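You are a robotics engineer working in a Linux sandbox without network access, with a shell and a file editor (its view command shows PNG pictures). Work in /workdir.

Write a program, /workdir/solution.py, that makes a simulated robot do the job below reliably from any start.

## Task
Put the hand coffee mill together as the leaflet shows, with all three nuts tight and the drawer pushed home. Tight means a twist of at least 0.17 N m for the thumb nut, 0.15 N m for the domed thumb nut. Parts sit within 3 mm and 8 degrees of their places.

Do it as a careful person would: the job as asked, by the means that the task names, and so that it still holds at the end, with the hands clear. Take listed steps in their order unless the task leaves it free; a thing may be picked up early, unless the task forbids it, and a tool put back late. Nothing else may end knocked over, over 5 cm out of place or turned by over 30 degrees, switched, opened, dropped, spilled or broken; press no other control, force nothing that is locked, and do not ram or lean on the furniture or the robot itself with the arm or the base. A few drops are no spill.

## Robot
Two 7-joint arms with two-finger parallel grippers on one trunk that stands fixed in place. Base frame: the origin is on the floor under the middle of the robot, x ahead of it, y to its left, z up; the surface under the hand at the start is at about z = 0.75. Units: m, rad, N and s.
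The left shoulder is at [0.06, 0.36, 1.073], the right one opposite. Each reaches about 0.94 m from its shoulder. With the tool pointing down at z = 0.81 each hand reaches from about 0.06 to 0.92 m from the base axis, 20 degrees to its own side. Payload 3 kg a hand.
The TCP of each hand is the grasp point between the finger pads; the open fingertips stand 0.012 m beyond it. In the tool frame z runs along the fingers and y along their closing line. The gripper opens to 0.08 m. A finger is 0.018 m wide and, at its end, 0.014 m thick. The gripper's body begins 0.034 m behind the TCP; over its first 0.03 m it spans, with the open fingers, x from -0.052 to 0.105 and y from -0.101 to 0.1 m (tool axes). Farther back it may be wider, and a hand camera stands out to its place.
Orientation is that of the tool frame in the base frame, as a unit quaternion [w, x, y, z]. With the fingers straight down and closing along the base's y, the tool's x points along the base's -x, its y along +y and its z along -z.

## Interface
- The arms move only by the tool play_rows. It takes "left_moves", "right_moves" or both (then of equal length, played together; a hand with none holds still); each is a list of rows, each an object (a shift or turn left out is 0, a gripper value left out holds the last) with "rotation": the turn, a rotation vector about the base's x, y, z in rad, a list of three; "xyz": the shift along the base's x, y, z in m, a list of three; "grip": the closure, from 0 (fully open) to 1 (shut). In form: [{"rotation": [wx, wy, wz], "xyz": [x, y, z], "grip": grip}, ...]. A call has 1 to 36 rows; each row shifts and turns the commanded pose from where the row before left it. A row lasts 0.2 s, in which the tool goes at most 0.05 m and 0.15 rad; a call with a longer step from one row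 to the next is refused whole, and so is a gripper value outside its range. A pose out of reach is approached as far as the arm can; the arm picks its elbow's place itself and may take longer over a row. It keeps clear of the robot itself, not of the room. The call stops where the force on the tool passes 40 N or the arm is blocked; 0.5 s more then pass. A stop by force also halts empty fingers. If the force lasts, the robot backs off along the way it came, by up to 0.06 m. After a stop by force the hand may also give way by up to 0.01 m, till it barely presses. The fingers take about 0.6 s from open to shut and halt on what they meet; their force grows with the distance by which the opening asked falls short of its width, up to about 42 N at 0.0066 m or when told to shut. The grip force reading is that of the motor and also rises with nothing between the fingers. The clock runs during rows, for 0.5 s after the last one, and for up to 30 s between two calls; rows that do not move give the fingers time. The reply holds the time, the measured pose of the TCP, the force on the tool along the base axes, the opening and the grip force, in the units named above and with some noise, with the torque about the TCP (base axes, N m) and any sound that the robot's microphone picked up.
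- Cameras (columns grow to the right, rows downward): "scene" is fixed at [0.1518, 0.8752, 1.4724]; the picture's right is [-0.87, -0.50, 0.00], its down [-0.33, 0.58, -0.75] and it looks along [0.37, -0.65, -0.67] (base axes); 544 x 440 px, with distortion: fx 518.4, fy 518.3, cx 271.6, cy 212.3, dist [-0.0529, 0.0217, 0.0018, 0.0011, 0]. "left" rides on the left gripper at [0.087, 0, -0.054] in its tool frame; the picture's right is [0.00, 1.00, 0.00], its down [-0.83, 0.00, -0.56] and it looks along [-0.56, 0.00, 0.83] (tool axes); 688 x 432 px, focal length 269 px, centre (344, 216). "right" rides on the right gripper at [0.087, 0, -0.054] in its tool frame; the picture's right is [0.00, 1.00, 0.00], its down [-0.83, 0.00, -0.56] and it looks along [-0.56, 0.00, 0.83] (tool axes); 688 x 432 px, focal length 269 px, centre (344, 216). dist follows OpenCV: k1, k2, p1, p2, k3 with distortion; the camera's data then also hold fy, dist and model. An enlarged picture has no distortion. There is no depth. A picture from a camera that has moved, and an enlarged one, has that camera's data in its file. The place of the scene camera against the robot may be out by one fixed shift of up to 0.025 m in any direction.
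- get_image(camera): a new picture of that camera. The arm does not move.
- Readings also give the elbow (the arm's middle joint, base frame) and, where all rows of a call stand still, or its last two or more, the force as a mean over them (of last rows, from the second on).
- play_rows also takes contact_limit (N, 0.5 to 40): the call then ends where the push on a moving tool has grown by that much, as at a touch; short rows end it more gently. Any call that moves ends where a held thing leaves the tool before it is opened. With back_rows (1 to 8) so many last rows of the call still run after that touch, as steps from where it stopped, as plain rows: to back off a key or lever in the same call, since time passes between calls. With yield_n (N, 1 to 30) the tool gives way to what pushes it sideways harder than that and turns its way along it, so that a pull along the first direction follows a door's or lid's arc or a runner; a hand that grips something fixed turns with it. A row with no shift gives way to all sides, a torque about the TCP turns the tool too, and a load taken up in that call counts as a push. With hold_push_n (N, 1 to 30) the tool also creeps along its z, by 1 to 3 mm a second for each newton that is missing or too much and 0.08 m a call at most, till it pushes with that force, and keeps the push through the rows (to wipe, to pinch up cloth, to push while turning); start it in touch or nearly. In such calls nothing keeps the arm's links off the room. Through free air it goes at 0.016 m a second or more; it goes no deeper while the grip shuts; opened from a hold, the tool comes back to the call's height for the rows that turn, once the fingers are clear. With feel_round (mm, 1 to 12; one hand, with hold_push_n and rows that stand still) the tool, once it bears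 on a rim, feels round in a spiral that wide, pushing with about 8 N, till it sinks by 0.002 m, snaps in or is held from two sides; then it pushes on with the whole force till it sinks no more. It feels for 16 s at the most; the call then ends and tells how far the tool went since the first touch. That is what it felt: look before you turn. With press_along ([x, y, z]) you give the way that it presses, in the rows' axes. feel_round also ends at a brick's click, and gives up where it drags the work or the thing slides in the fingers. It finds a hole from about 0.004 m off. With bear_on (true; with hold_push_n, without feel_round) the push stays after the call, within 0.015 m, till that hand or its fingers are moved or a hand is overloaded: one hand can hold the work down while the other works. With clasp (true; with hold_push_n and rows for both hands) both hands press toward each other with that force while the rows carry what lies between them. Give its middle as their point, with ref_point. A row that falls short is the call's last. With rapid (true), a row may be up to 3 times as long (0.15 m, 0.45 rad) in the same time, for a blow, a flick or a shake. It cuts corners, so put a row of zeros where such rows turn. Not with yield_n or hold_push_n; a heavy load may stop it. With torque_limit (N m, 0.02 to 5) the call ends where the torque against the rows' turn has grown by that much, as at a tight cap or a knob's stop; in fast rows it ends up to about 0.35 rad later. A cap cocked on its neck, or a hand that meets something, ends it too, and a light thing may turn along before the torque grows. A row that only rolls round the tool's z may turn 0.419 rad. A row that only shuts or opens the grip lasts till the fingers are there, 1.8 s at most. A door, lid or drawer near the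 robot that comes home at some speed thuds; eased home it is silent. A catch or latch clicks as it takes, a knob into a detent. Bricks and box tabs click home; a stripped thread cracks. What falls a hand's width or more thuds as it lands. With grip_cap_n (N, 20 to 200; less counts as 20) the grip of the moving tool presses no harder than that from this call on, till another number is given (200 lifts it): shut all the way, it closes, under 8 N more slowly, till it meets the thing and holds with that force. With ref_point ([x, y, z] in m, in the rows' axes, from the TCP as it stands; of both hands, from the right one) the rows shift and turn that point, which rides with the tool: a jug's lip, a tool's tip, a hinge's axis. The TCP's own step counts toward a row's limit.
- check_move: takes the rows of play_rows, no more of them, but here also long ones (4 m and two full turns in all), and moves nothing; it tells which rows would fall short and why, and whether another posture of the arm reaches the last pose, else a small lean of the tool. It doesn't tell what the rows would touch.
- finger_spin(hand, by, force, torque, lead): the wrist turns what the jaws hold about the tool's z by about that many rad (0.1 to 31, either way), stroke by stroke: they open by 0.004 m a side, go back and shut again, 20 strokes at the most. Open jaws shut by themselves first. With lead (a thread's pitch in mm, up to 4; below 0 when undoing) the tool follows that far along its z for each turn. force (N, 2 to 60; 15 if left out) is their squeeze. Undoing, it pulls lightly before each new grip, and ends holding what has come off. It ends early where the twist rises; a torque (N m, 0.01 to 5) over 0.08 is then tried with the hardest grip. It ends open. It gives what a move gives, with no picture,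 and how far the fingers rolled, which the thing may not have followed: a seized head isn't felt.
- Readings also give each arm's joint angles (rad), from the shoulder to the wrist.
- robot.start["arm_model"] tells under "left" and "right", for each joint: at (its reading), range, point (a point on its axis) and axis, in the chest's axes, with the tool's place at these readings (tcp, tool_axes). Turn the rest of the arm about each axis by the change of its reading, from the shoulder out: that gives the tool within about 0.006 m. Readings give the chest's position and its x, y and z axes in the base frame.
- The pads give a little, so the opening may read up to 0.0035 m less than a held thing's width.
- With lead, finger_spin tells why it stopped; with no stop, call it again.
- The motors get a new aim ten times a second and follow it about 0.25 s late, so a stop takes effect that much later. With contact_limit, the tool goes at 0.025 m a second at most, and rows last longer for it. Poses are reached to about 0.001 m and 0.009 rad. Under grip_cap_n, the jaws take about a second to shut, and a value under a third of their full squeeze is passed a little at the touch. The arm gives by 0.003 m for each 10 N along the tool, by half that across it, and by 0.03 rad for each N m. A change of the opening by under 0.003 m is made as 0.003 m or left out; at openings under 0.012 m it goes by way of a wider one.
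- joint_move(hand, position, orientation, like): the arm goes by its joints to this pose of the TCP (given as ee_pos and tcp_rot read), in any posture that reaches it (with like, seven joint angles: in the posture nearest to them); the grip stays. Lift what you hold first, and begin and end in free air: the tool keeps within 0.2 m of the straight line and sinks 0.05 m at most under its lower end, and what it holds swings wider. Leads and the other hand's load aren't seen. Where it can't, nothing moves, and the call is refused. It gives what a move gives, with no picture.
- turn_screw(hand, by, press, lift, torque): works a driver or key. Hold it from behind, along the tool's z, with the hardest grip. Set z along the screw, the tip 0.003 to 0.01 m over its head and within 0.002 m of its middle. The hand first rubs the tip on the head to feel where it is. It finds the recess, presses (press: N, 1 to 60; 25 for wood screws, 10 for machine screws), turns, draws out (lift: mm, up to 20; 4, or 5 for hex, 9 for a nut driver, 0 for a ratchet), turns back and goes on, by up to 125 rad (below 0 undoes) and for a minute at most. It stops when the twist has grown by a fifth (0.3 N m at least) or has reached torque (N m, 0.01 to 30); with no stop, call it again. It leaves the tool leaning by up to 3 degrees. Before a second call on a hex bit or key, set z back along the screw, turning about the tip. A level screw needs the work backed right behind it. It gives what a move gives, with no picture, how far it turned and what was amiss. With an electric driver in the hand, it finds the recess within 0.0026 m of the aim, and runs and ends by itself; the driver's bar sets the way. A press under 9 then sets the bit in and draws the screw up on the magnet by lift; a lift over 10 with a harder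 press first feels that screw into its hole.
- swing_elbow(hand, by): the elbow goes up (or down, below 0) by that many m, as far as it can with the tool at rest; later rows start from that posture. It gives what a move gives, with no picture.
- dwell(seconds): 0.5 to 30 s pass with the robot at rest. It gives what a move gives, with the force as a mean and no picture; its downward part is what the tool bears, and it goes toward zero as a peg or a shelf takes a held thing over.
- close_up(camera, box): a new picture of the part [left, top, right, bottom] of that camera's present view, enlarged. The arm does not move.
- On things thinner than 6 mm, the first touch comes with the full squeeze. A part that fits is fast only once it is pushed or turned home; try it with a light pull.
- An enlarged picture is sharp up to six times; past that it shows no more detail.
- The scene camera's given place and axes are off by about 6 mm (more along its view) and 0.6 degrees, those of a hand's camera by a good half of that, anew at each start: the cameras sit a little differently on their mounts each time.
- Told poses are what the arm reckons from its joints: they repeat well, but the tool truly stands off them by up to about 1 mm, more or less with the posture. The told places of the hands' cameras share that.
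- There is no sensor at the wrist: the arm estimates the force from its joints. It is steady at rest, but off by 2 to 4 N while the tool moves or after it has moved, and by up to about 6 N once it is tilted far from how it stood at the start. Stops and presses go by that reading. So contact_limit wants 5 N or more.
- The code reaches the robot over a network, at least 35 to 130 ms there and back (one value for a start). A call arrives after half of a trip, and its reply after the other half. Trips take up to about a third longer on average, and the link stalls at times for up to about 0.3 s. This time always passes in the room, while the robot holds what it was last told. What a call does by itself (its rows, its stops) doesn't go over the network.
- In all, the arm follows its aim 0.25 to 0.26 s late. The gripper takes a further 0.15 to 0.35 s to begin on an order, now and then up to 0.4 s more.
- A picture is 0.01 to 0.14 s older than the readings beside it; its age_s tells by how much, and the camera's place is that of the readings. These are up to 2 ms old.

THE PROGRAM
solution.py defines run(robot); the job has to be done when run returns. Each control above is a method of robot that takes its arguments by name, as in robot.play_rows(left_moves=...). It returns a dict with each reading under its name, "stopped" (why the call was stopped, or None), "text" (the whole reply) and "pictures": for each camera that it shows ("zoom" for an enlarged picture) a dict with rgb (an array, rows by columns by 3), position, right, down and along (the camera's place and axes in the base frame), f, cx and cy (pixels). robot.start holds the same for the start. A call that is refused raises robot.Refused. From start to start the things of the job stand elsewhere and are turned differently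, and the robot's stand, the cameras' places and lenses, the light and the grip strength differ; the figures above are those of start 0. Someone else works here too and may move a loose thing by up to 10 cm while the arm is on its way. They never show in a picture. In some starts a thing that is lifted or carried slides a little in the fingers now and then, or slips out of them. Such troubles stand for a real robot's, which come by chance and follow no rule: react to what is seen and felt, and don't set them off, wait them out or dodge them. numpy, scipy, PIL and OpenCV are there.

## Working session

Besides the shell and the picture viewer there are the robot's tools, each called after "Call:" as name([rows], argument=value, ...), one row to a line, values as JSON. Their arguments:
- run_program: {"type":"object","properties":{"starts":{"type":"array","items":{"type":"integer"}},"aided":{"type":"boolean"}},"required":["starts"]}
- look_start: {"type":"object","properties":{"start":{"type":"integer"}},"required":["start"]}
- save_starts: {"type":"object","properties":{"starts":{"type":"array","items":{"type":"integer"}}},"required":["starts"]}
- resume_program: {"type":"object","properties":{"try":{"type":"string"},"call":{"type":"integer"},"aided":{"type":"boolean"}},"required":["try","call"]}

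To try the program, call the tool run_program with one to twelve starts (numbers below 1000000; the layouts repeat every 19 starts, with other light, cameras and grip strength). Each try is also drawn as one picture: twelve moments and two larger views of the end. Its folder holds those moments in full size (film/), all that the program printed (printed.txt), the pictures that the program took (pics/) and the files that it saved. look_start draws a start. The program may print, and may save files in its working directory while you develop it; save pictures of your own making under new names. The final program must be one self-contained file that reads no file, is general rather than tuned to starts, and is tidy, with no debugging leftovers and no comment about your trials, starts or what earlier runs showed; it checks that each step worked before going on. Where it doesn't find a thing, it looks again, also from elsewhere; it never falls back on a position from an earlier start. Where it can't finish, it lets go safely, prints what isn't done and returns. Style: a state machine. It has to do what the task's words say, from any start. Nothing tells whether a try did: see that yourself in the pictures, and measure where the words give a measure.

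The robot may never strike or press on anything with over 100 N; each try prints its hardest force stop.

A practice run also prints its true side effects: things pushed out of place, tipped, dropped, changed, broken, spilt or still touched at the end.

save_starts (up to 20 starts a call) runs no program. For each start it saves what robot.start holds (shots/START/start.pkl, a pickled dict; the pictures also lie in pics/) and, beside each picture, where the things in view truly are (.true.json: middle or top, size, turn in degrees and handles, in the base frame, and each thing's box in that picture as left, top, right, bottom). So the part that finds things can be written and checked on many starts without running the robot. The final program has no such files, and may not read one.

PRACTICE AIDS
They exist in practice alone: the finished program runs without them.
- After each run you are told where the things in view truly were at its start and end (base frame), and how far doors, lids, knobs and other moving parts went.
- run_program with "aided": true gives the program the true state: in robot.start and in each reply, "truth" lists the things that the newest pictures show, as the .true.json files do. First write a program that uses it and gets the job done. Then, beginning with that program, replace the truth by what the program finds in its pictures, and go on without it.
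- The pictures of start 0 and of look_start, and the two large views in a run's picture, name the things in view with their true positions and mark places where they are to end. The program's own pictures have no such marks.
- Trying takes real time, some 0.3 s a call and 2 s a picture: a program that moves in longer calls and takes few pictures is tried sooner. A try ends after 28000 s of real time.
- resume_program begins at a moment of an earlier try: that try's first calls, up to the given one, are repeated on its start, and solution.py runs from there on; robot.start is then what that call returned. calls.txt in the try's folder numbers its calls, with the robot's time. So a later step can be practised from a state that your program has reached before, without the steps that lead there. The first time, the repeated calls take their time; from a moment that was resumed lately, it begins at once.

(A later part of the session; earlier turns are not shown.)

```bash
cd /workdir && cat dev/e_find.py dev/c_parts.py
```

```text
# --------------------------------------------------------------------------- searching pictures

CELL = 2 * MM               # the grain of a bird's-eye map
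TILE = 24                   # cells that share one template
WAYS = 8                    # edge directions that are told apart


class Rest:
    """One way in which a shape can lie on a level surface, and how it then looks from each side."""

    def __init__(self, shape, up, symmetry):
        self.shape, self.up = shape, up
        tipped = Rotation.align_vectors([Z], [up])[0].as_matrix()
        cloud = shape.cloud @ tipped.T
        low, high = cloud.min(0), cloud.max(0)
        self.frame = pose(-np.array([*(low + high)[:2] / 2, low[2]]), tipped)
        self.radius = np.linalg.norm(carry(self.frame, shape.cloud)[:, :2], axis=1).max()
        period = 2 * math.pi / (symmetry if abs(up[2]) > 0.99 else 1)
        count = math.ceil(period * self.radius / (3.5 * CELL))
        self.yaws = np.arange(count) * period / count
        self.height = np.median(carry(self.frame, shape.points)[:, 2])
        self._looks = {}

    def look(self, slant, side):
        """Some of the edge points, with their directions, as seen at this slant from this side."""
        key = (min(round(slant / 0.25), 4), round(side / (math.pi / 8)) % 16)
        if key not in self._looks:
            eye = turn(Z * key[1] * math.pi / 8) @ turn(Y * max(0.25 * key[0], 0.05)) @ Z * 0.45
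            points, tangents = self.shape.edges(carry(inverse(self.frame), eye))
            some = np.linspace(0, len(points) - 1, 56).astype(int)
            self._looks[key] = carry(self.frame, points[some]), tangents[some] @ self.frame[:3, :3].T
        return self._looks[key]


def stable_ups(shape, symmetry):
    """The directions, in the shape's axes, that point up when it lies at rest; its own z comes first."""
    faces, middle = ConvexHull(shape.cloud).equations, shape.cloud.mean(0)
    heights = -(faces[:, :3] @ middle + faces[:, 3])
    spins = [turn(Z * k * 2 * math.pi / symmetry) for k in range(symmetry)]
    ups = [Z]
    for i in np.argsort(heights):
        up = -faces[i, :3]
        new = max((spin @ up) @ other for spin in spins for other in ups) < math.cos(0.3)
        if new and (faces[:, :3] @ (middle - up * heights[i]) + faces[:, 3]).max() < 0.02 * MM:
            ups.append(up)
    return ups


def edge_map(view, height, corner, size):
    """A bird's-eye map of the plane at a height that tells, for each direction, where edges run that way."""
    xs, ys = (corner[i] + CELL * np.arange(size[i]) for i in (0, 1))
    pixels = view.project(np.stack([*np.meshgrid(xs, ys, indexing="ij"), np.full(size, height)], -1))
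    image = view.sample(pixels, int(np.clip(math.log2(CELL * view.f / (view.camera[2, 3] - height)), 0, 3)))
    dx, dy = (cv2.Sobel(image, -1, *order, scale=1 / 8) for order in ((0, 1), (1, 0)))
    xx, xy, yy = (dx * dx).sum(2), (dx * dy).sum(2), (dy * dy).sum(2)
    shown = view.inside(pixels) & (cv2.remap(view.unmasked, pixels.astype(np.float32), None, cv2.INTER_NEAREST) > 0)
    strength = shown * (xx + yy) / (xx + yy + 0.012 ** 2)
    layers = []
    for angle in np.arange(WAYS) * math.pi / WAYS:
        c, s = math.cos(angle), math.sin(angle)
        share = (s * s * xx - 2 * s * c * xy + c * c * yy) / (xx + yy + 1e-12)
        layer = (strength * share ** 5).astype(np.float32)
        layers.append((layer + 2 * cv2.dilate(layer, np.ones((3, 3)))) / 3)
    return (100 * (layers - 0.8 * np.mean(layers, 0))).astype(np.int8)


def scan(view, rest, surface, area, most=8):
    """The likeliest poses, with their scores, of a shape that lies in this way within an area (low, high)."""
    height, eye = surface + rest.height, view.camera[:3, 3]
    pad = int(rest.radius / CELL) + 50
    tiles = np.ceil((area[1] - area[0]) / (TILE * CELL)).astype(int)
    corner = area[0] - pad * CELL
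    edges = edge_map(view, height, corner, tuple(tiles * TILE + 2 * pad))
    windows = np.lib.stride_tricks.sliding_window_view(edges, (TILE, TILE), (1, 2))
    spins = np.array([turn(Z * yaw) for yaw in rest.yaws])
    found = []
    for tile in np.ndindex(*tiles):
        middle = np.array([*area[0] + (np.array(tile) + 0.5) * TILE * CELL, surface])
        if not view.inside(view.project(middle + Z * rest.height), -20):
            continue
        sight = eye - middle
        slant, side = math.acos(unit(sight)[2]), math.atan2(sight[1], sight[0])
        looks = np.array([rest.look(slant, side - yaw) for yaw in rest.yaws]) @ spins.transpose(0, 2, 1)[:, None]
        rays = np.stack([looks[:, 0], looks[:, 0] + looks[:, 1] * MM]) - sight
        spots = eye[:2] + rays[..., :2] * (height - eye[2]) / rays[..., 2:]
        run = spots[1] - spots[0]
        way = np.round(np.arctan2(run[..., 1], run[..., 0]) * WAYS / math.pi).astype(int) % WAYS
        cells = np.clip(np.round((spots[0] - corner) / CELL - TILE / 2), 0, np.array(windows.shape[1:3]) - 1).astype(int)
        scores = windows[way, cells[..., 0], cells[..., 1]].sum(1, dtype=np.int16)
        k, *cell = np.unravel_index(scores.argmax(), scores.shape)
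        place = middle + np.array([*(np.array(cell) - TILE / 2) * CELL, 0])
        found.append((scores.max() / (100 * way.shape[1]), pose(place, spins[k]) @ rest.frame, place))
    best = []
    for entry in sorted(found, key=lambda entry: -entry[0]):
        if len(best) < most and all(np.linalg.norm(entry[2] - other[2]) > 10 * MM for other in best):
            best.append(entry)
    return [entry[:2] for entry in best]


def relief(views):
    """Points on whatever stands above the table, from pictures taken a little apart at one height."""
    def local_mean(values):
        return cv2.blur(values, (5, 5))

    first = views[0]
    images = [view.reduced(0) / cv2.GaussianBlur(view.reduced(0) + 0.02, (0, 0), 5) for view in views]
    images = [image * view.unmasked[..., None] for view, image in zip(views, images)]
    power = local_mean(((images[0] - local_mean(images[0])) ** 2).sum(2)) + 1e-3
    lens = np.array([[first.f, 0, first.centre[0]], [0, first.f, first.centre[1]], [0, 0, 1]])
    rays, eye = first.camera[:3, :3] @ np.linalg.inv(lens), first.camera[:3, 3]
    drops = 1 / np.arange(1 / (eye[2] - TABLE + 0.03), 1 / (eye[2] - TABLE - 0.28), 0.035)
    costs = np.zeros((len(drops), *power.shape), np.uint8)
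    for layer, drop in zip(costs, drops):
        cost = 0
        for view, image in zip(views[1:], images[1:]):
            warp = lens @ view.camera[:3, :3].T @ (rays - np.outer(eye - view.camera[:3, 3], rays[2]) / drop)
            moved = cv2.warpPerspective(image, warp, power.shape[::-1], flags=cv2.WARP_INVERSE_MAP | cv2.INTER_LINEAR)
            cost = cost + local_mean(cv2.transform((moved - images[0]) ** 2, np.ones((1, 3))))
        layer[:] = np.minimum(60 * cost / power, 255)
    best, least = costs.argmin(0), costs.min(0)
    for near in range(-4, 5):
        np.put_along_axis(costs, np.clip(best + near, 0, len(drops) - 1)[None], 255, 0)
    sure = (costs.min(0) > 2.0 * least + 6) & (least < 60) & (first.unmasked > 0)
    best = cv2.filterSpeckles(np.where(sure, best, -9).astype(np.int16), -9, 50, 1)[0]
    rows, columns = np.nonzero(best >= 0)
    pixels = np.stack([columns, rows, np.ones(len(rows))], 1)
    nearness, flat = 1 / drops[best[rows, columns]], 1 / (eye[2] - TABLE)
    bias = np.zeros(3)
    for band in (0.1, 0.06, 0.04, 0.03):
        table = np.abs(nearness - flat - pixels @ bias) < band
        bias = np.linalg.lstsq(pixels[table], nearness[table] - flat, rcond=None)[0]
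    ways = pixels @ rays.T
    points = eye - ways / (ways[:, 2] * (nearness - pixels @ bias))[:, None]
    return points[points[:, 2] > TABLE + 0.011]


def skyline(points):
    """A cloud over the tops and down the sides of whatever the points lie on."""
    gap, low, size = 6 * MM, np.array([0.1, -0.7]), (170, 280)
    cells = np.round((points[:, :2] - low) / gap).astype(int)
    within = ((cells >= 0) & (cells < size)).all(1)
    tops, counts = np.zeros(size, np.float32), np.zeros(size)
    np.maximum.at(tops, tuple(cells[within].T), points[within, 2] - TABLE)
    np.add.at(counts, tuple(cells[within].T), 1)
    tops = cv2.morphologyEx(tops * (counts > 5), cv2.MORPH_CLOSE, np.ones((7, 7)))
    _, islands, sizes, _ = cv2.connectedComponentsWithStats(cv2.dilate((tops > 0).astype(np.uint8), np.ones((3, 3))))
    tops[np.bincount(islands[tops > 0], minlength=len(sizes))[islands] < 12] = 0
    feet, cloud = cv2.erode(tops, np.ones((3, 3))), []
    for under in np.arange(0, 0.3, 2 * gap):
        cells = np.argwhere((tops > 0) & (tops - under >= feet))
        cloud.append(np.column_stack([low + gap * cells, TABLE + tops[tuple(cells.T)] - under]))
    return np.vstack(cloud)


# --------------------------------------------------------------------------- the mill's parts

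LID = 87                    # height of the case's top, mm
SQUARE = 100.7              # height of the middle of the square on the spindle, mm
STUD = 58.1                 # the studs stand this far out along both axes, mm


def cap(radius, foot, top, steps=6):
    """The corners of a rounded top."""
    angles = np.linspace(0, math.pi / 2, steps)[:-1]
    return [(radius * math.cos(a), foot + (top - foot) * math.sin(a)) for a in angles] + [(0, top)]


def case_shape():
    """The drawer's opening faces -y."""
    shape = Shape(2.0).box((-73.9, 73.9), (-73.9, 73.9), (75.4, LID)).circle(24.4, (0, 0, LID))
    shape.box((-73.5, 73.5), (-73.5, 73.5), (0, 12), edges=False)
    shape.box((-64, 64), (-64, 64), (12, 75.4), edges=False)
    for side in (-1, 1):
        shape.line(*[(side * x, y, LID) for x, y in ((24.5, 6.3), (33.6, 6.3), (33.6, -6.3), (24.5, -6.3))])
        shape.lathe([(2.9, LID), (2.9, 103.5), (2, 105.2), (0, 105.2)], (side * STUD, side * STUD, 0), soft=(1,))
    shape.cloud = shape.cloud[np.linalg.norm(shape.cloud[:, :2], axis=1) > 24.4 * MM]
    return shape


def opening_shape():
    """The rim of the drawer's opening in the case."""
    shape = Shape(1.5).line((-41.2, -64.2, 13), (-41.2, -64.2, 51.5), (41.2, -64.2, 51.5), (41.2, -64.2, 13))
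    return shape.box((-64, 64), (-64, 64), (12, 75.4), edges=False)


THREADED_TIP = [(2.85, 105.2), (2.85, 115.7), (1.9, 117.3), (0, 117.3)]


def spindle_shape():
    shape = Shape(0.7).lathe([(0, 0), (4, 0), (4, 13.2), (16.6, 13.2), (7.7, 37.2), (4.92, 37.2), (4.92, 96.2),
                              (0, 96.2)])
    shape.box((-3.25, 3.25), (-3.25, 3.25), (96.2, 105.2), edges=False)
    return shape.lathe(THREADED_TIP, soft=(1,))


def square_shape():
    """The spindle's upper end, about the middle of its square."""
    shape = Shape(0.3).box((-3.25, 3.25), (-3.25, 3.25), (-4.5, 4.5))
    shape.lathe([(4.92, -12), (4.92, -4.5), (0, -4.5)])
    return shape.lathe(THREADED_TIP, (0, 0, -SQUARE), soft=(1,))


def ring_shape():
    shape = Shape(1.0).lathe([(15, 0), (22.5, 0), (23.5, 1), (23.5, 30), (22.5, 31), (18.45, 31), (12.9, 18), (15, 0)],
                             soft=(6,))
    for side in (-1, 1):
        shape.box((side * 22.8, side * 32.5), (-5, 5), (16, 20))
    return shape


def hopper_shape():
    shape = Shape(1.2).lathe([(24.4, 0), (34.1, 0), (34.1, 3.9), (27.6, 3.9), (27.6, 9.2), (41.3, 39.9), (38.05, 39.9),
                              (24.4, 8.4), (24.4, 0)], soft=(4, 7))
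    shape.lathe([(5.4, 27), (11, 27), (11, 52.9), (10, 53.9), (5.4, 53.9), (5.4, 27)])
    for side in (-1, 1):
        shape.box((side * 32, side * 93), (-11, 11), (0, 3.5)).circle(4, (side * 82.2, 0, 3.5))
    return shape


def nut_shape():
    return Shape(0.6).lathe([(3.3, 0), (6.7, 0), (6.7, 8), (12.53, 8), (12.53, 17), (11.5, 18), (3.3, 18), (3.3, 0)])


def collar_shape():
    return Shape(0.7).lathe([(6.1, 0), (15, 0), (16, 1), (16, 7), (15, 8), (6.1, 8), (5.55, 4), (6.1, 0)], soft=(6,))


def crank_shape():
    """The hub lies at the origin, the knob along +x."""
    shape = Shape(0.8).lathe([(0, 0), (10.45, 0), (10.45, 9.4), (9.85, 10), (0, 10)])
    shape.line(*[(3.7 * x, 3.7 * y, 10) for x, y in ((1, 1), (-1, 1), (-1, -1), (1, -1), (1, 1))])
    shape.box((8.5, 91.9), (-5.6, 5.6), (4, 7.8))
    knob = [(0, 0), (5, 0), (5, 4), (6, 7.8), (6, 16.5), (9.8, 17.5), (12.85, 20.5)] + cap(12.85, 31.6, 38)
    return shape.lathe(knob, (85, 0, 0), soft=range(4, 12))


def dome_shape():
    return Shape(0.6).lathe([(0, 0), (12.53, 0), (12.53, 13.2)] + cap(12.2, 13.2, 19.5, 7), soft=range(4, 9))


def drawer_shape():
    """The origin lies at the foot of the front's inner face, and the knob points along -y."""
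    shape = Shape(2.0).box((-44.7, 44.7), (-7.6, 0), (0, 42)).box((-40, 40), (111.4, 116.2), (0, 36))
    shape.box((-35.2, 35.2), (0, 111.4), (0, 5))
    for side in (-1, 1):
        shape.box((side * 40, side * 35.2), (0, 111.4), (0, 36))
    knob = [(3.9, 0), (3.9, 7.5), (8.7, 10.4), (8.7, 17.7), (6.7, 19.2), (0, 19.2)]
    return shape.lathe(knob, (0, -7.6, 21), turn(X * math.pi / 2), soft=(2, 3))


ROUND = 24                  # the symmetry of a part that looks alike all round
ACROSS, ALONG = (Y, -Y), (X, -X)

# Where the fingers may close on a part: the middle between them and the closing lines (None for any line across
# its z), in its axes; the width; how far the fingertips go past the middle; whether the part can be fitted so.
Pinch = namedtuple("Pinch", "centre closings width depth fits", defaults=(True,))


def seat(x, y, z, yaw=0.0):
    return pose(np.array([x, y, z]) * MM, yaw=yaw)


@dataclass(eq=False)
class Part:
    """A part of the mill: what it looks like, how it is held and fitted, and what is known of it."""

    name: str
    shape: Shape
    symmetry: int                   # how many turns about its z look alike
    tint: tuple                     # see View.tint
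    pinches: list
    entry: np.ndarray = None        # where the hand lets go of it, in the case's axes
    gates: tuple = ()               # how far before the entry the hand stops to take aim, mm
    way: tuple = (0, 0, 1)          # from the entry back along the way that it comes
    rest_of_way: float = 0          # how far it is then screwed or pushed on, mm
    reversible: bool = False
    frame: np.ndarray = None        # its pose when last seen
    known: bool = False
    mounted: bool = False
    done: bool = False

    @cached_property
    def rests(self):
        ups = [up for up in stable_ups(self.shape, self.symmetry) if not (self.reversible and up[2] < -0.9)]
        return [Rest(self.shape, up, self.symmetry) for up in ups]

    @property
    def cloud(self):
        return carry(self.frame, self.shape.cloud)

    def middle(self, frame=None):
        return carry(self.frame if frame is None else frame, self.shape.bounds.mean(0))


def mill_parts():
    """The parts in the order of the leaflet."""
    plate = [Pinch(48.3 * side * axis + 82 * Z, (axis, -axis), 51.3, 5) for axis in (Y, X) for side in (-1, 1)]
    walls = [Pinch((37.6 * side, y, 29), ALONG, 4.8, 7, y < 20) for y in (16, 56, 96) for side in (-1, 1)]
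    nuts = [Part(f"{which} thumb nut", nut_shape(), ROUND, (0.15, -0.56), [Pinch((0, 0, 13), None, 25, 6.5)],
                 seat(side * STUD, side * STUD, 98), (11,), rest_of_way=7)
            for which, side in (("first", 1), ("second", -1))]
    return [
        Part("case", case_shape(), 2, (0.35, -0.2), plate),
        Part("spindle", spindle_shape(), ROUND, (0.08, -0.06), [Pinch((0, 0, 82), None, 9.8, 6)],
             seat(0, 0, 54), (56, 17)),
        Part("ring burr", ring_shape(), 2, (0.04, 0.0),
             [Pinch((0, 0, 26), None, 47, 4.5), Pinch((0, 0, 14), None, 47, 5, False)], seat(0, 0, 67), (111, 24)),
        Part("hopper", hopper_shape(), 2, (0.44, -1.1),
             [Pinch((0, 0, 48.5), None, 22, 6), Pinch((0, 0, 51), None, 22, 4, False),
              Pinch((0, 0, 2), ACROSS, 68.2, 4, False)], seat(0, 0, LID, math.pi / 4), (91, 60, 21)),
        *nuts,
        Part("collar", collar_shape(), ROUND, (0.77, -0.13), [Pinch((0, 0, 4), None, 32, 2.8)],
             seat(0, 0, 141), (34,), reversible=True),
        Part("crank", crank_shape(), 1, (0.07, 0.06),
             [Pinch((24, 0, 5.9), (Y,), 11.2, 4.7), Pinch((45, 0, 5.9), ACROSS, 11.2, 4.7, False),
              Pinch((85, 0, 27), None, 25.7, 6, False), Pinch((45, 0, 5.9), (Z, -Z), 3.8, 4, False)],
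             seat(0, 0, 150), (25, 12)),
        Part("domed nut", dome_shape(), ROUND, (0.03, 0.03), [Pinch((0, 0, 6.6), None, 25, 5.2)],
             seat(0, 0, 165), (11,), rest_of_way=5),
        Part("drawer", drawer_shape(), 1, (0.33, -0.27), [*walls, Pinch((0, 113.8, 29), ACROSS, 4.8, 7, False)],
             seat(0, -101, 13.5), (88,), (0, -1, 0), 36.8),
    ]
```

```bash
cd /workdir && cat dev/d_arm.py
```

```text
# --------------------------------------------------------------------------- the arms

DOWN = np.diag([-1.0, 1.0, -1.0])
CAMERA = pose((0.0866, 0, -0.0539), turn(-Y * 0.5975) @ turn(Z * math.pi / 2))
SPAN = 0.08                 # the widest opening
TOUCH = 8                   # the push, in N, at which a guarded move stops

# The hand as boxes (lowest corner, highest corner) in the tool's axes, and the wrist behind it as a rod.
BODY = np.array([[(-22, -101, -60), (22, 101, -34)], [(-32, -104, -125), (32, 104, -60)],
                 [(-52, -25, -90), (-22, 25, -45)]]) * MM
CAMERA_BOXES = np.array([[(70, -16, -72), (106, 16, -35)], [(22, -8, -100), (70, 8, -62)]]) * MM
HULL = np.vstack([BODY, CAMERA_BOXES])
HULL_CORNERS = np.vstack([list(product(*box.T)) for box in HULL])
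FINGER = np.array([[(-9.3, 0, -6.6), (9.3, 14.5, 12)], [(-10.5, 7, -16), (10.5, 21, -6.6)],
                   [(-10.8, 12, -34), (10.8, 28, -16)]]) * MM
WRIST = (-0.15 * Z, -0.23 * Z, 0.052)
FOREARM_RADIUS = 0.072


class Dropped(Setback):
    """What the hand held has left it."""


def stance(position, heading, lean=0.0):
    """A tool pose with a level closing line. With heading 0 the camera is on the robot's side of the hand;
    a lean above 0 raises the camera."""
    return pose(position, turn(Z * heading) @ turn(Y * lean) @ DOWN)


def heading_of(tool):
    return math.atan2(-tool[0, 1], tool[1, 1])


def tip_drop(lean):
    """How far the lowest corner of a finger lies under the TCP."""
    return (12 * math.cos(lean) + 8 * abs(math.sin(lean))) * MM


def finger_boxes(opening):
    finger = FINGER + Y * opening / 2
    return np.vstack([finger, np.sort(finger * (1, -1, 1), axis=1)])


def boxes_shape(boxes):
    shape = Shape(3.0)
    for box in boxes:
        shape.box(*box.T / MM, edges=False)
    return shape


def gap_to_boxes(points, boxes, enough=0.03):
    """The least distance from any of the points to any of the boxes, up to enough; below 0 inside one."""
    points = points[((points > boxes[:, 0].min(0) - enough) & (points < boxes[:, 1].max(0) + enough)).all(1)]
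    for low, high in boxes:
        out = np.maximum(low - points, points - high)
        inmost = np.maximum(np.maximum(out[:, 0], out[:, 1]), out[:, 2])
        near = inmost < enough
        gaps = np.linalg.norm(np.maximum(out[near], 0), axis=1) + np.minimum(inmost[near], 0)
        enough = gaps.min(initial=enough)
    return enough


def gap_to_rod(points, a, b, radius):
    share = np.clip((points - a) @ (b - a) / ((b - a) @ (b - a)), 0, 1)
    return np.linalg.norm(points - a - np.outer(share, b - a), axis=1).min(initial=1.0) - radius


def room(tool, opening, cloud, finger_weight=3):
    """How near the hand comes to the table and to a cloud; a gap at the fingers counts for more."""
    cloud = cloud[cloud[:, 2] > min(tool[2, 3], carry(tool, HULL_CORNERS)[:, 2].min()) - 0.045]
    cloud = carry(inverse(tool), cloud[((cloud - carry(tool, -0.1 * Z)) ** 2).sum(1) < 0.22 ** 2])
    return min(finger_weight * gap_to_boxes(cloud, finger_boxes(opening)), gap_to_boxes(cloud, HULL),
               gap_to_rod(cloud, *WRIST), carry(tool, HULL_CORNERS)[:, 2].min() - TABLE)


def between(start, end, swing=None, stride=0.04):
    """Poses along a straight way, the last of them its end; swing is the change of heading."""
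    if swing is None:
        swing = wrap(heading_of(end) - heading_of(start))
    shift, rest = end[:3, 3] - start[:3, 3], turn_between(start, turn(-Z * swing) @ end[:3, :3])
    count = math.ceil(max(np.linalg.norm(shift) / stride, (abs(swing) + np.linalg.norm(rest)) / 0.135, 1))
    return [pose(start[:3, 3] + s * shift, turn(Z * s * swing) @ turn(s * rest) @ start[:3, :3])
            for s in np.arange(1, count + 1) / count]


class Arm:
    """One arm: its readings, its joints' geometry, its camera, and the calls that move it."""

    def __init__(self, robot, side):
        self.robot, self.side = robot, side
        self.reading = robot.start
        model = robot.start["arm_model"][side]
        chest = pose(robot.start["chest position"], np.array(robot.start["chest axes"]).T)
        self.rest, self.limits = np.array(model["at"]), np.array(model["range"])
        self.pivots, self.axes = carry(chest, model["point"]), unit(np.array(model["axis"]) @ chest[:3, :3].T)
        self.tool_at_rest = self.tool
        self.mount = np.eye(4)          # the camera's true pose in the axes of its told pose
        self.white = None
        self.calibrated = False

    # ---- readings

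    def read(self, name):
        return np.array(self.reading[f"{self.side}_{name}"])

    @property
    def tool(self):
        w, x, y, z = self.read("tcp_rot")
        return pose(self.read("ee_pos"), Rotation.from_quat([x, y, z, w]).as_matrix())

    @property
    def joints(self):
        return self.read("joint angles")

    @property
    def opening(self):
        return float(self.read("opening"))

    # ---- geometry

    def links(self, joints):
        """The tool's pose, and each joint's place and axis, at these angles."""
        rotation, shift, pivots, axes = np.eye(3), np.zeros(3), [], []
        for pivot, axis, angle in zip(self.pivots, self.axes, joints - self.rest):
            pivots.append(rotation @ pivot + shift)
            axes.append(rotation @ axis)
            rotation = rotation @ turn(axis * angle)
            shift = pivots[-1] - rotation @ pivot
        return pose(shift, rotation) @ self.tool_at_rest, np.array(pivots), np.array(axes)

    def bearing(self, position):
        x, y, _ = position - self.pivots[0]
        return math.atan2(y, x)

    def slack(self, joints):
        """How far the joints are from their limits, and the elbow from being straight."""
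        return min((joints - self.limits[:, 0]).min(), (self.limits[:, 1] - joints).min(), joints[3] - 0.5)

    def _approach(self, target, joints, upright=0.0):
        """The joint angles one least step nearer to a tool pose, and how far off the tool was before it."""
        tool, pivots, axes = self.links(joints)
        error = np.r_[target[:3, 3] - tool[:3, 3], 0.3 * turn_between(tool, target)]
        jacobian = np.vstack([np.cross(axes, tool[:3, 3] - pivots).T, 0.3 * axes.T])
        wish = -upright * joints * (np.arange(7) == 2)
        step = wish + jacobian.T @ np.linalg.solve(jacobian @ jacobian.T + 1e-5 * np.eye(6), error - jacobian @ wish)
        return joints + step / max(1, np.abs(step).max() / 0.5), np.linalg.norm(error)

    def solve(self, target):
        """Joint angles for a tool pose, elbow up and well inside the limits; None if there are none."""
        wrist = carry(target, -0.207 * Z)
        if np.linalg.norm(wrist - self.pivots[0]) > 0.81:
            return None
        bearing, middle = self.bearing(wrist), self.limits[6].mean()
        roll = (heading_of(target) - bearing) * np.sign(self.axes[6, 2])
        joints = np.array([bearing * np.sign(self.axes[0, 2]), 0.2, 0, 2.0, 0, 1.0, roll])
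        for count in range(16):
            joints, error = self._approach(target, joints, 0.5)
            if count > 2 and error < 0.5 * MM:
                joints[6] = middle + wrap(joints[6] - middle)
                return joints if self.slack(joints) > 0.2 and abs(joints[4]) < 1.7 else None
        return None

    def track(self, poses):
        """The joint angles that the arm will take along these poses; None if it cannot follow them freely."""
        joints, track = self.joints, []
        least = min(0.06, self.slack(joints) - 0.02)
        for target in poses:
            for _ in range(3):
                joints, error = self._approach(target, joints)
            if error > 2 * MM or self.slack(joints) < least:
                return None
            track.append(joints)
        return track

    def forearm_room(self, joints, cloud):
        elbow, wrist = self.links(joints)[1][3:5]
        return min(gap_to_rod(cloud[::5], wrist, elbow, FOREARM_RADIUS), min(elbow[2], wrist[2]) - FOREARM_RADIUS - TABLE)

    def cloud(self, tool, joints, opening):
        """Points over the hand, the wrist and the forearm."""
        elbow, wrist = self.links(joints)[1][3:5]
        ball = unit(np.array([way for way in product((-2, -1, 0, 1, 2), repeat=3) if max(np.abs(way)) == 2]))
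        rods = ((carry(tool, WRIST[0]), carry(tool, WRIST[1]), WRIST[2]), (wrist, elbow, FOREARM_RADIUS))
        balls = [centre + radius * ball for a, b, radius in rods for centre in np.linspace(a, b, 8)]
        return np.vstack([carry(tool, boxes_shape([*finger_boxes(opening), *HULL]).cloud), *balls])

    # ---- calls

    def call(self, name, **arguments):
        try:
            reply = getattr(self.robot, name)(**arguments)
        except self.robot.Refused as refusal:
            raise Setback(f"{name} was refused: {refusal}")
        if f"{self.side}_ee_pos" in reply:
            self.reading = reply
        if "left the tool" in (reply.get("stopped") or ""):
            raise Dropped("the part slipped out of the fingers")
        return reply

    def play(self, rows, guard=None):
        """Plays rows. With a guard (N) a touch ends them quietly; otherwise any stop is a setback."""
        options = {"contact_limit": guard} if guard else {}
        for first in range(0, len(rows), 36):
            stopped = self.call("play_rows", **{f"{self.side}_moves": rows[first:first + 36]}, **options)["stopped"]
            if stopped and guard:
                return
            if stopped:
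                raise Setback(f"the {self.side} arm was stopped: {stopped}")

    def follow(self, poses, opening=None, guard=None):
        poses = [self.tool, *poses]
        rows = [{"xyz": (b[:3, 3] - a[:3, 3]).tolist(), "rotation": turn_between(a, b).tolist()}
                for a, b in zip(poses[:-1], poses[1:])]
        if opening is not None:
            rows[len(rows) // 3].update(self.grip_row(opening))
        self.play(rows, guard)

    def go(self, target):
        self.follow(between(self.tool, target, stride=0.02))

    def shift(self, shift):
        self.go(shifted(self.tool, shift))

    def settle(self, target):
        """Goes to a pose nearby and takes up what the arm falls short of it."""
        for _ in range(3):
            if apart(self.tool, target) > 0.25 * MM or np.linalg.norm(turn_between(self.tool, target)) > 0.005:
                self.go(target)

    def feel(self, target, guard=TOUCH):
        """Goes slowly to a pose, or till it touches something; returns how far it fell short."""
        way = unit(target[:3, 3] - self.tool[:3, 3])
        self.follow(between(self.tool, target, stride=5 * MM), guard=guard)
        return (target[:3, 3] - self.tool[:3, 3]) @ way

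    def swing_to(self, target, joints):
        x, y, z, w = Rotation.from_matrix(target[:3, :3]).as_quat().tolist()
        self.call("joint_move", hand=self.side, position=target[:3, 3].tolist(), orientation=[w, x, y, z],
                  like=joints.tolist())

    @staticmethod
    def grip_row(opening):
        return {"grip": float(np.clip(1 - opening / SPAN, 0, 1))}

    def grip(self, opening):
        self.play([self.grip_row(opening)])

    def look(self, points=None):
        """A picture of the hand's camera, enlarged round the points if there are any."""
        if points is None:
            picture = self.call("get_image", camera=self.side)["pictures"][self.side]
        else:
            lens = self.robot.start["pictures"][self.side]
            size = np.array(lens["rgb"].shape[1::-1])
            seen = carry(inverse(self.tool @ CAMERA @ self.mount), points)
            pixels = [lens["cx"], lens["cy"]] + lens["f"] * seen[:, :2] / np.maximum(seen[:, 2:], 0.01)
            pixels = np.clip(pixels, 0, size)
            half = size / 2 * np.clip((np.ptp(pixels, axis=0) / size).max(), 1 / 6, 0.99)
            middle = np.clip((pixels.min(0) + pixels.max(0)) / 2, half, size - half)
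            box = [int(round(edge)) for edge in (*(middle - half), *(middle + half))]
            picture = self.call("close_up", camera=self.side, box=box)["pictures"]["zoom"]
        view = View(picture, self.mount)
        view.screens = [(boxes_shape([*finger_boxes(self.opening), BODY[0]]), self.tool)]
        return view
```

```bash
cd /workdir && cat dev/f_plan.py
```

```text
# --------------------------------------------------------------------------- planning

LEANS = (0, 0.3, -0.3, 0.55, 0.8)
HOVER = 45 * MM             # how far over a grasp the hand stops to look
SKIM = 1.2 * MM             # how near the fingertips go to what a part lies on
LEAST_ROOM, AMPLE_ROOM = 3 * MM, 15 * MM
TO_TAKE, TO_LET_GO = 13 * MM, 9 * MM        # how much wider than a part the fingers open
SCREW_OPENING = 33 * MM
STAND_OFF = 0.1             # from how far the second hand comes in to stop the crank

# A hand's hold on a part: the tool's pose in the part's axes, and the width between the fingers.
Hold = namedtuple("Hold", "arm part grip width")
# A part's way from a hold to a goal, which is its entry on the mill or else a place on the table.
Move = namedtuple("Move", "hold goal fitting")


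def lowest(shape, frame):
    return (shape.cloud @ frame[2, :3]).min() + frame[2, 3]


def grasps(part, frame, fitting):
    """The grips on a part that lies at a frame, as (cost, grip, width), the cheapest first."""
    found, floor = [], lowest(part.shape, frame) + SKIM
    for number, pinch in enumerate(part.pinches):
        if fitting and not pinch.fits:
            continue
        if pinch.closings is not None:
            closings = [frame[:3, :3] @ closing for closing in pinch.closings]
        elif abs(frame[2, 2]) > 0.95:
            closings = [frame[:3, :3] @ level(2 * math.pi * k / ROUND) for k in range(ROUND)]
        else:
            closings = [side * unit(np.cross(frame[:3, 2], Z)) for side in (-1, 1)]
        x, y, z = carry(frame, np.array(pinch.centre) * MM)
        for closing, lean, deeper in product(closings, LEANS, (0, 4)):
            tip = z - (pinch.depth + deeper) * MM
            if abs(closing[2]) < 0.3 and not (deeper and (tip < floor - 2 * MM or frame[2, 2] > 0.95)):
                tool = stance((x, y, max(tip, floor) + tip_drop(lean)), math.atan2(-closing[0], closing[1]), lean)
                found.append(((12 * abs(lean) + 0.5 * number) * MM, inverse(frame) @ tool, pinch.width * MM))
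    return sorted(found, key=lambda entry: entry[0])


def straddles(part, frame, tool, width):
    """Whether the open hand can come down over a part and close on nothing but the place meant."""
    cloud = carry(inverse(tool) @ frame, part.shape.cloud)
    return (gap_to_boxes(cloud, finger_boxes(width + 1.5 * MM), MM) > 0
            and gap_to_boxes(cloud, HULL, 4 * MM) > 2.5 * MM
            and all(gap_to_boxes(cloud - tool[2, :3] * rise, finger_boxes(min(width + TO_TAKE, SPAN)), MM) > 0.3 * MM
                    for rise in (0, 10 * MM, 25 * MM)))


def toppled(shape, rotation, axis):
    """How a shape that is let go in this orientation comes to lie, rolling about a level axis; None if in doubt."""
    angles = np.radians(np.arange(-120, 121, 2))
    ups = np.array([rotation.T @ turn(-axis * angle) @ Z for angle in angles])
    heights = -((shape.cloud - shape.cloud.mean(0)) @ ups.T).min(0)
    ends = []
    for i in (len(angles) // 2 - 2, len(angles) // 2 + 2):
        while 0 < i < len(angles) - 1 and min(heights[i - 1], heights[i + 1]) < heights[i]:
            i += 1 if heights[i + 1] < heights[i - 1] else -1
        ends.append(angles[i])
    return turn(axis * ends[0]) @ rotation if abs(ends[0] - ends[1]) < 0.05 and abs(ends[0]) < 0.7 else None


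def longest_run(flags):
    """The start and the length of the longest run of true flags round a circle."""
    best = (0, 0)
    for start in range(len(flags)):
        length = next((k for k in range(len(flags)) if not flags[(start + k) % len(flags)]), len(flags))
        best = max(best, (length, start))
    return best[::-1]


class Bench:
    """What is known of the table top, and the ways that the arms can take over it."""

    def __init__(self, left, right):
        self.left, self.right = left, right
        self.parts = mill_parts()
        self.case, self.spindle, self.ring, self.hopper, *self.nuts, self.collar, self.crank, self.dome, self.drawer = \
            self.parts
        self.fixed = np.zeros((0, 3))       # everything on the table that is no part of the mill

    def cloud(self, *without):
        return np.vstack([self.fixed, *(part.cloud for part in self.parts if part.known and part not in without)])

    def place_case(self, frame):
        for part in self.parts:
            if part.mounted:
                part.frame = frame @ inverse(self.case.frame) @ part.frame
        self.case.frame = frame

    def entries(self, part):
        """The poses, all alike, in which a part can enter the mill."""
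        first, count = self.case.frame @ part.entry, part.symmetry
        if part is self.crank:
            first, count = pose(first[:3, 3], yaw=yaw_of(self.spindle.frame)), 4
        return [first @ pose(yaw=2 * math.pi * k / count) for k in range(count)]

    def way(self, part):
        return self.case.frame[:3, :3] @ part.way

    # ---- taking and placing

    @staticmethod
    def ease(arm, tools, opening, cloud):
        """A score for the room and the reach of an arm at the first of these tool poses; None if it lacks either."""
        gap = room(tools[0], opening, cloud)
        if gap < LEAST_ROOM:
            return None
        slack = 0.6
        for tool in tools:
            joints = arm.solve(tool)
            if joints is None or arm.forearm_room(joints, cloud) < AMPLE_ROOM:
                return None
            slack = min(slack, arm.slack(joints))
        return min(gap, AMPLE_ROOM) + 10 * MM * slack

    def taking(self, hold, frame, cloud):
        tool = frame @ hold.grip
        if not straddles(hold.part, frame, tool, hold.width):
            return None
        return self.ease(hold.arm, [tool, shifted(tool, Z * HOVER)], min(hold.width + TO_TAKE, SPAN), cloud)

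    def landing(self, hold, cloud, scores):
        """The best entry for a held part, with its score; scores keeps what was worked out before."""
        back, best = self.way(hold.part) * hold.part.gates[0] * MM, (None, None)
        for entry in self.entries(hold.part):
            tool = entry @ hold.grip
            key = (hold.arm.side, *np.round(tool[:3] * [30, 30, 30, 1000]).astype(int).flat)
            if key not in scores:
                tools = [tool, shifted(tool, back), shifted(tool, back + Z * 0.03)]
                lane = room(tools[1], hold.width, cloud) > LEAST_ROOM
                scores[key] = self.ease(hold.arm, tools, hold.width + TO_LET_GO, cloud) if lane else None
            if scores[key] is not None and (best[0] is None or scores[key] > best[0]):
                best = scores[key], entry
        return best

    def direct(self, arm, part, frame, scores, any_will_do=False):
        """The best move that takes a part from a frame straight onto the mill, if there is one."""
        cloud, best = self.cloud(part), (-math.inf, None)
        for cost, grip, width in grasps(part, frame, True):
            if 2 * (AMPLE_ROOM + 6 * MM) - cost <= best[0] or (any_will_do and best[1]):
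                break
            hold = Hold(arm, part, grip, width)
            there, entry = self.landing(hold, cloud, scores)
            here = None if there is None else self.taking(hold, frame, cloud)
            if here is not None:
                swing = abs(wrap(heading_of(entry @ grip) - heading_of(frame @ grip)))
                best = max(best, (here + there - cost - 0.3 * MM * swing, Move(hold, entry, True)), key=lambda e: e[0])
        return best[1]

    def free_spots(self, near, cloud):
        """A few places on the table, well apart, with much room about them and not far from a point."""
        grid = np.array(list(product(np.arange(0.38, 0.72, 0.02), np.arange(-0.1, 0.66, 0.02))))
        gaps = cKDTree(cloud[:, :2]).query(grid)[0]
        spots = []
        for i in np.argsort(0.12 * np.linalg.norm(grid - near[:2], axis=1) - np.minimum(gaps, 0.16)):
            if len(spots) < 4 and all(np.linalg.norm(grid[i] - spot) > 0.09 for spot in spots):
                spots.append(grid[i])
        return spots

    @staticmethod
    def lay_down(hold):
        """The lean at which a held part is best put on the table, and how it then comes to lie at heading 0."""
        shape, up, best = hold.part.shape, hold.grip[2, :3], (math.inf, None, None)
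        for lean in (math.atan2(up[0], -up[2]), *np.arange(-0.45, 0.96, 0.07)):
            tool = stance((0, 0, 0), 0, lean)
            frame = tool @ inverse(hold.grip)
            floor = lowest(shape, frame)
            clear = carry(tool, HULL_CORNERS)[:, 2].min() - floor > 4 * MM and -tip_drop(lean) - floor > -1.5 * MM
            lying = toppled(shape, frame[:3, :3], Y) if clear and abs(lean) < 1.1 else None
            if lying is not None:
                tilt = math.acos(np.clip(abs(lying[2, 2]) if hold.part.reversible else lying[2, 2], -1, 1))
                cost = tilt + 0.4 * np.linalg.norm(turn_between(frame, lying))
                best = min(best, (cost, lean, lying), key=lambda entry: entry[0])
        return best

    def set_downs(self, hold, spots, cloud, heading):
        """Places on the table for a held part, as (its pose when let go, its pose at rest)."""
        _, lean, lying = self.lay_down(hold)
        shape = hold.part.shape
        for spot, swing in product(spots if lean is not None else (), sorted(np.arange(-6, 6) * math.pi / 6, key=abs)):
            poses = []
            for frame in (stance((0, 0, 0), 0, lean) @ inverse(hold.grip), pose(rotation=lying)):
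                frame = pose(yaw=heading + swing) @ frame
                poses.append(shifted(frame, [*spot - hold.part.middle(frame)[:2], TABLE - lowest(shape, frame)]))
            tool = poses[0] @ hold.grip
            if (gap_to_boxes(carry(inverse(poses[0]), cloud), shape.bounds[None]) > AMPLE_ROOM
                    and self.ease(hold.arm, [tool, shifted(tool, Z * HOVER)], hold.width + TO_LET_GO, cloud)):
                yield poses

    def staged(self, arm, part, scores):
        """A move that puts a part on the table more upright, or else where it can be taken straight to the mill."""
        cloud, options = self.cloud(part), []
        for cost, grip, width in grasps(part, part.frame, False):
            hold = Hold(arm, part, grip, width)
            ease = self.taking(hold, part.frame, cloud)
            if ease is not None:
                options.append((cost - ease + 0.05 * self.lay_down(hold)[0], hold))
        spots = self.free_spots(part.middle(), cloud)
        for _, hold in sorted(options, key=lambda entry: entry[0])[:6]:
            for goal, lying in islice(self.set_downs(hold, spots, cloud, heading_of(part.frame @ hold.grip)), 16):
                if tilt_of(lying) < tilt_of(part.frame) - 0.5 or self.direct(arm, part, lying, scores, True):
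                    return Move(hold, goal, False)
        return None

    def aside(self, arm, part):
        """A move that takes a loose part to a free place."""
        cloud = self.cloud(part)
        spots = self.free_spots(part.middle(), self.cloud())
        for _, grip, width in grasps(part, part.frame, False):
            hold = Hold(arm, part, grip, width)
            if self.taking(hold, part.frame, cloud):
                for goal, _ in self.set_downs(hold, spots, cloud, heading_of(part.frame @ grip)):
                    return Move(hold, goal, False)
        return None

    def moves(self, part):
        """Moves that bring a part nearer to its place, the better kinds first; None for a kind that has none."""
        scores = {}
        for arm in (self.left, self.right):
            yield self.direct(arm, part, part.frame, scores)
            yield self.staged(arm, part, scores)
        for other in sorted(self.parts[1:], key=lambda other: np.linalg.norm(other.middle() - part.middle())):
            if other is not part and not other.mounted and np.linalg.norm(other.middle() - part.middle()) < 0.16:
                yield self.aside(self.left, other)

    # ---- screwing and pushing

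    @staticmethod
    def screw_tool(part, position, heading):
        pinch = part.pinches[0]
        return stance(position + Z * ((pinch.centre[2] - pinch.depth) * MM + tip_drop(0)), heading)

    def window(self, part, cloud, need=6 * MM):
        """The heading at which a stroke on a nut begins, and how far it can go from there."""
        home = carry(self.case.frame @ part.entry, -Z * part.rest_of_way * MM)
        step, flags = 2 * math.pi / 42, []
        for k in range(42):
            tool = self.screw_tool(part, home, -k * step)
            flags.append(room(tool, SCREW_OPENING, cloud) > need and self.left.solve(tool) is not None)
        start, length = longest_run(flags)
        sweep = min((length - 1) * step, 1.8)
        return -(start + (length - 1) / 2) * step + sweep / 2, sweep

    def brake(self, cloud, avoid=None):
        """A pose in which the right hand's shut fingers stand in the way of the crank's knob, and the domed nut's
        window beside that hand."""
        centre = carry(self.case.frame, Z * 0.168)
        towards = self.right.bearing(centre) + math.pi
        for aside, lean in product((0, 0.4, -0.4, 0.8, -0.8, 1.2), (-1.0, -0.8)):
            side = towards + aside
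            tool = stance(centre + 0.085 * level(side) + Z * tip_drop(lean), side + math.pi, lean)
            clear = avoid is None or abs(wrap(side - avoid)) > 0.5
            if clear and self.ease(self.right, [tool, tool @ pose(-Z * STAND_OFF)], 0, cloud):
                other = self.right.cloud(tool, self.right.solve(tool), 0)
                other = other[other[:, 2] > centre[2] + 0.02]
                start, sweep = self.window(self.dome, np.vstack([cloud, other]), 22 * MM)
                if sweep > 0.85:
                    return tool, side, start, sweep
        return None

    def pusher(self, cloud):
        """An arm, and the pose in which its shut fingers touch the knob of the drawer when that is home."""
        knob = self.case.frame @ self.drawer.entry @ seat(0, self.drawer.rest_of_way - 26.8, 19.5)
        back = self.way(self.drawer) * (self.drawer.rest_of_way + 12) * MM
        for arm, lean in product((self.left, self.right), (-0.45, 0.85)):
            tool = stance((0, 0, 0), -math.copysign(math.pi / 2, lean), lean)
            tool = knob @ shifted(tool, -carry(tool, (math.copysign(9.3, lean) * MM, 0, 12 * MM)))
            tools = [tool, shifted(tool, back), shifted(tool, back + Z * HOVER)]
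            if self.ease(arm, tools, 0, cloud) and room(tools[1], 0, cloud) > LEAST_ROOM:
                return arm, tool
        return None

    # ---- the case's place

    def workable(self, frame):
        """Whether every later step has room and is within reach with the case at this frame."""
        lane = np.array([[(-48, -220, 5), (48, -64, 60)]]) * MM
        if gap_to_boxes(carry(inverse(frame), self.fixed), lane) < 8 * MM:
            return False
        mill = [carry(frame @ part.entry, part.shape.cloud) for part in (self.spindle, self.hopper)]
        cloud = np.vstack([self.fixed[np.linalg.norm(self.fixed - frame[:3, 3], axis=1) < 0.5],
                           carry(frame, self.case.shape.cloud), *mill])
        before, self.case.frame = self.case.frame, frame
        holds = (Hold(arm, self.drawer, grip, width) for arm in (self.left, self.right)
                 for _, grip, width in grasps(self.drawer, np.eye(4), True))
        answer = (self.pusher(cloud) and any(self.landing(hold, cloud, {})[0] for hold in holds)
                  and all(self.window(nut, cloud)[1] > 0.85 for nut in self.nuts) and self.brake(cloud))
        self.case.frame = before
        return bool(answer)

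    def relocation(self):
        """The least move that brings the bare case to a workable place."""
        case, cloud = self.case, self.cloud(self.case)
        holds = [Hold(self.left, case, grip, width) for _, grip, width in grasps(case, case.frame, False)]
        holds = list(islice((hold for hold in holds if self.taking(hold, case.frame, cloud)), 8))
        others, outline = cKDTree(cloud[:, :2]), case.shape.cloud[case.shape.cloud[:, 2] == 0][::3]
        steps = np.arange(-0.33, 0.34, 0.03)
        options = product(steps, steps, np.radians(np.arange(-180, 180, 15)))
        for dx, dy, swing in sorted(options, key=lambda option: math.hypot(*option[:2]) + 0.06 * abs(option[2])):
            goal = pose(case.frame[:3, 3] + (dx, dy, 0), yaw=yaw_of(case.frame) + swing)
            if (goal[0, 3] < 0.38 or not 0 < goal[1, 3] < 0.5
                    or others.query(carry(goal, outline)[:, :2], distance_upper_bound=0.03)[0].min() < 0.022):
                continue
            if self.workable(goal) and all(self.workable(shifted(goal, 0.008 * way)) for way in (X, Y, -Y)):
                for hold in holds:
                    tool = goal @ hold.grip
                    if self.ease(self.left, [tool, shifted(tool, Z * HOVER)], hold.width + TO_LET_GO, cloud):
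                        return Move(hold, goal, False)
        return None

    # ---- ways through the air

    def viewpoints(self, arm, target, distance, heading, opening, *without):
        """Tool poses whose camera has a point in plain sight from this distance, near a heading."""
        cloud = self.cloud()
        for aside, lean in product(sorted(np.arange(-8, 8) * math.pi / 8, key=abs), (0, 0.3, -0.3)):
            tool = stance((0, 0, 0), heading + aside, lean)
            tool = shifted(tool, target - carry(tool @ CAMERA, Z * distance))
            eye = (tool @ CAMERA)[:3, 3]
            if (gap_to_rod(self.cloud(*without), target + 0.03 * unit(eye - target), eye, 0.01) > 0
                    and room(tool, opening, cloud, 1) > AMPLE_ROOM and self.ease(arm, [tool], opening, cloud)):
                yield tool

    def route(self, arm, goal, opening, cloud, hold):
        """Poses that lead an arm over everything to a goal; a load is kept low. None if the arm cannot follow."""
        def clear(tool):
            if room(tool, opening, cloud, 1) < (AMPLE_ROOM if hold else 22 * MM):
                return False
            if hold is None:
                return tool[2, 3] > TABLE + 0.035
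            frame, shape = tool @ inverse(hold.grip), hold.part.shape
            return (lowest(shape, frame) > TABLE + 12 * MM
                    and gap_to_boxes(carry(inverse(frame), cloud), shape.bounds[None]) > 12 * MM)

        start = arm.tool
        short = wrap(heading_of(goal) - heading_of(start))
        for swing in (short, short - math.copysign(2 * math.pi, short)):
            poses = [start, *between(start, goal, swing, 0.03)]
            if arm.track(poses[1:]) is None:
                continue
            heights = [min(start[2, 3], goal[2, 3]) if hold else tool[2, 3] for tool in poses]
            for i, tool in enumerate(poses):
                while heights[i] < TABLE + 0.5 and not clear(shifted(tool, Z * (heights[i] - tool[2, 3]))):
                    heights[i] += 0.008
            heights = np.array([max(heights[max(i - 1, 0):i + 2]) for i in range(len(poses))])
            heights[[0, -1]] = np.maximum(heights[[0, -1]], (start[2, 3], goal[2, 3]))
            heights = np.minimum(np.maximum.accumulate(heights), np.maximum.accumulate(heights[::-1])[::-1])
            way = [start]
            for tool in (*(shifted(tool, Z * (z - tool[2, 3])) for tool, z in zip(poses, heights)), goal):
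                if not np.allclose(tool, way[-1], atol=1e-5):
                    way += between(way[-1], tool, stride=0.045 if len(way) > 1 else 0.02)
            track = arm.track(way[1:])
            if track is not None and all(arm.forearm_room(joints, cloud) > 0 for joints in track[::2]):
                return way[1:] if not track or abs(track[-1][2]) < 1.1 else None
        return None
```

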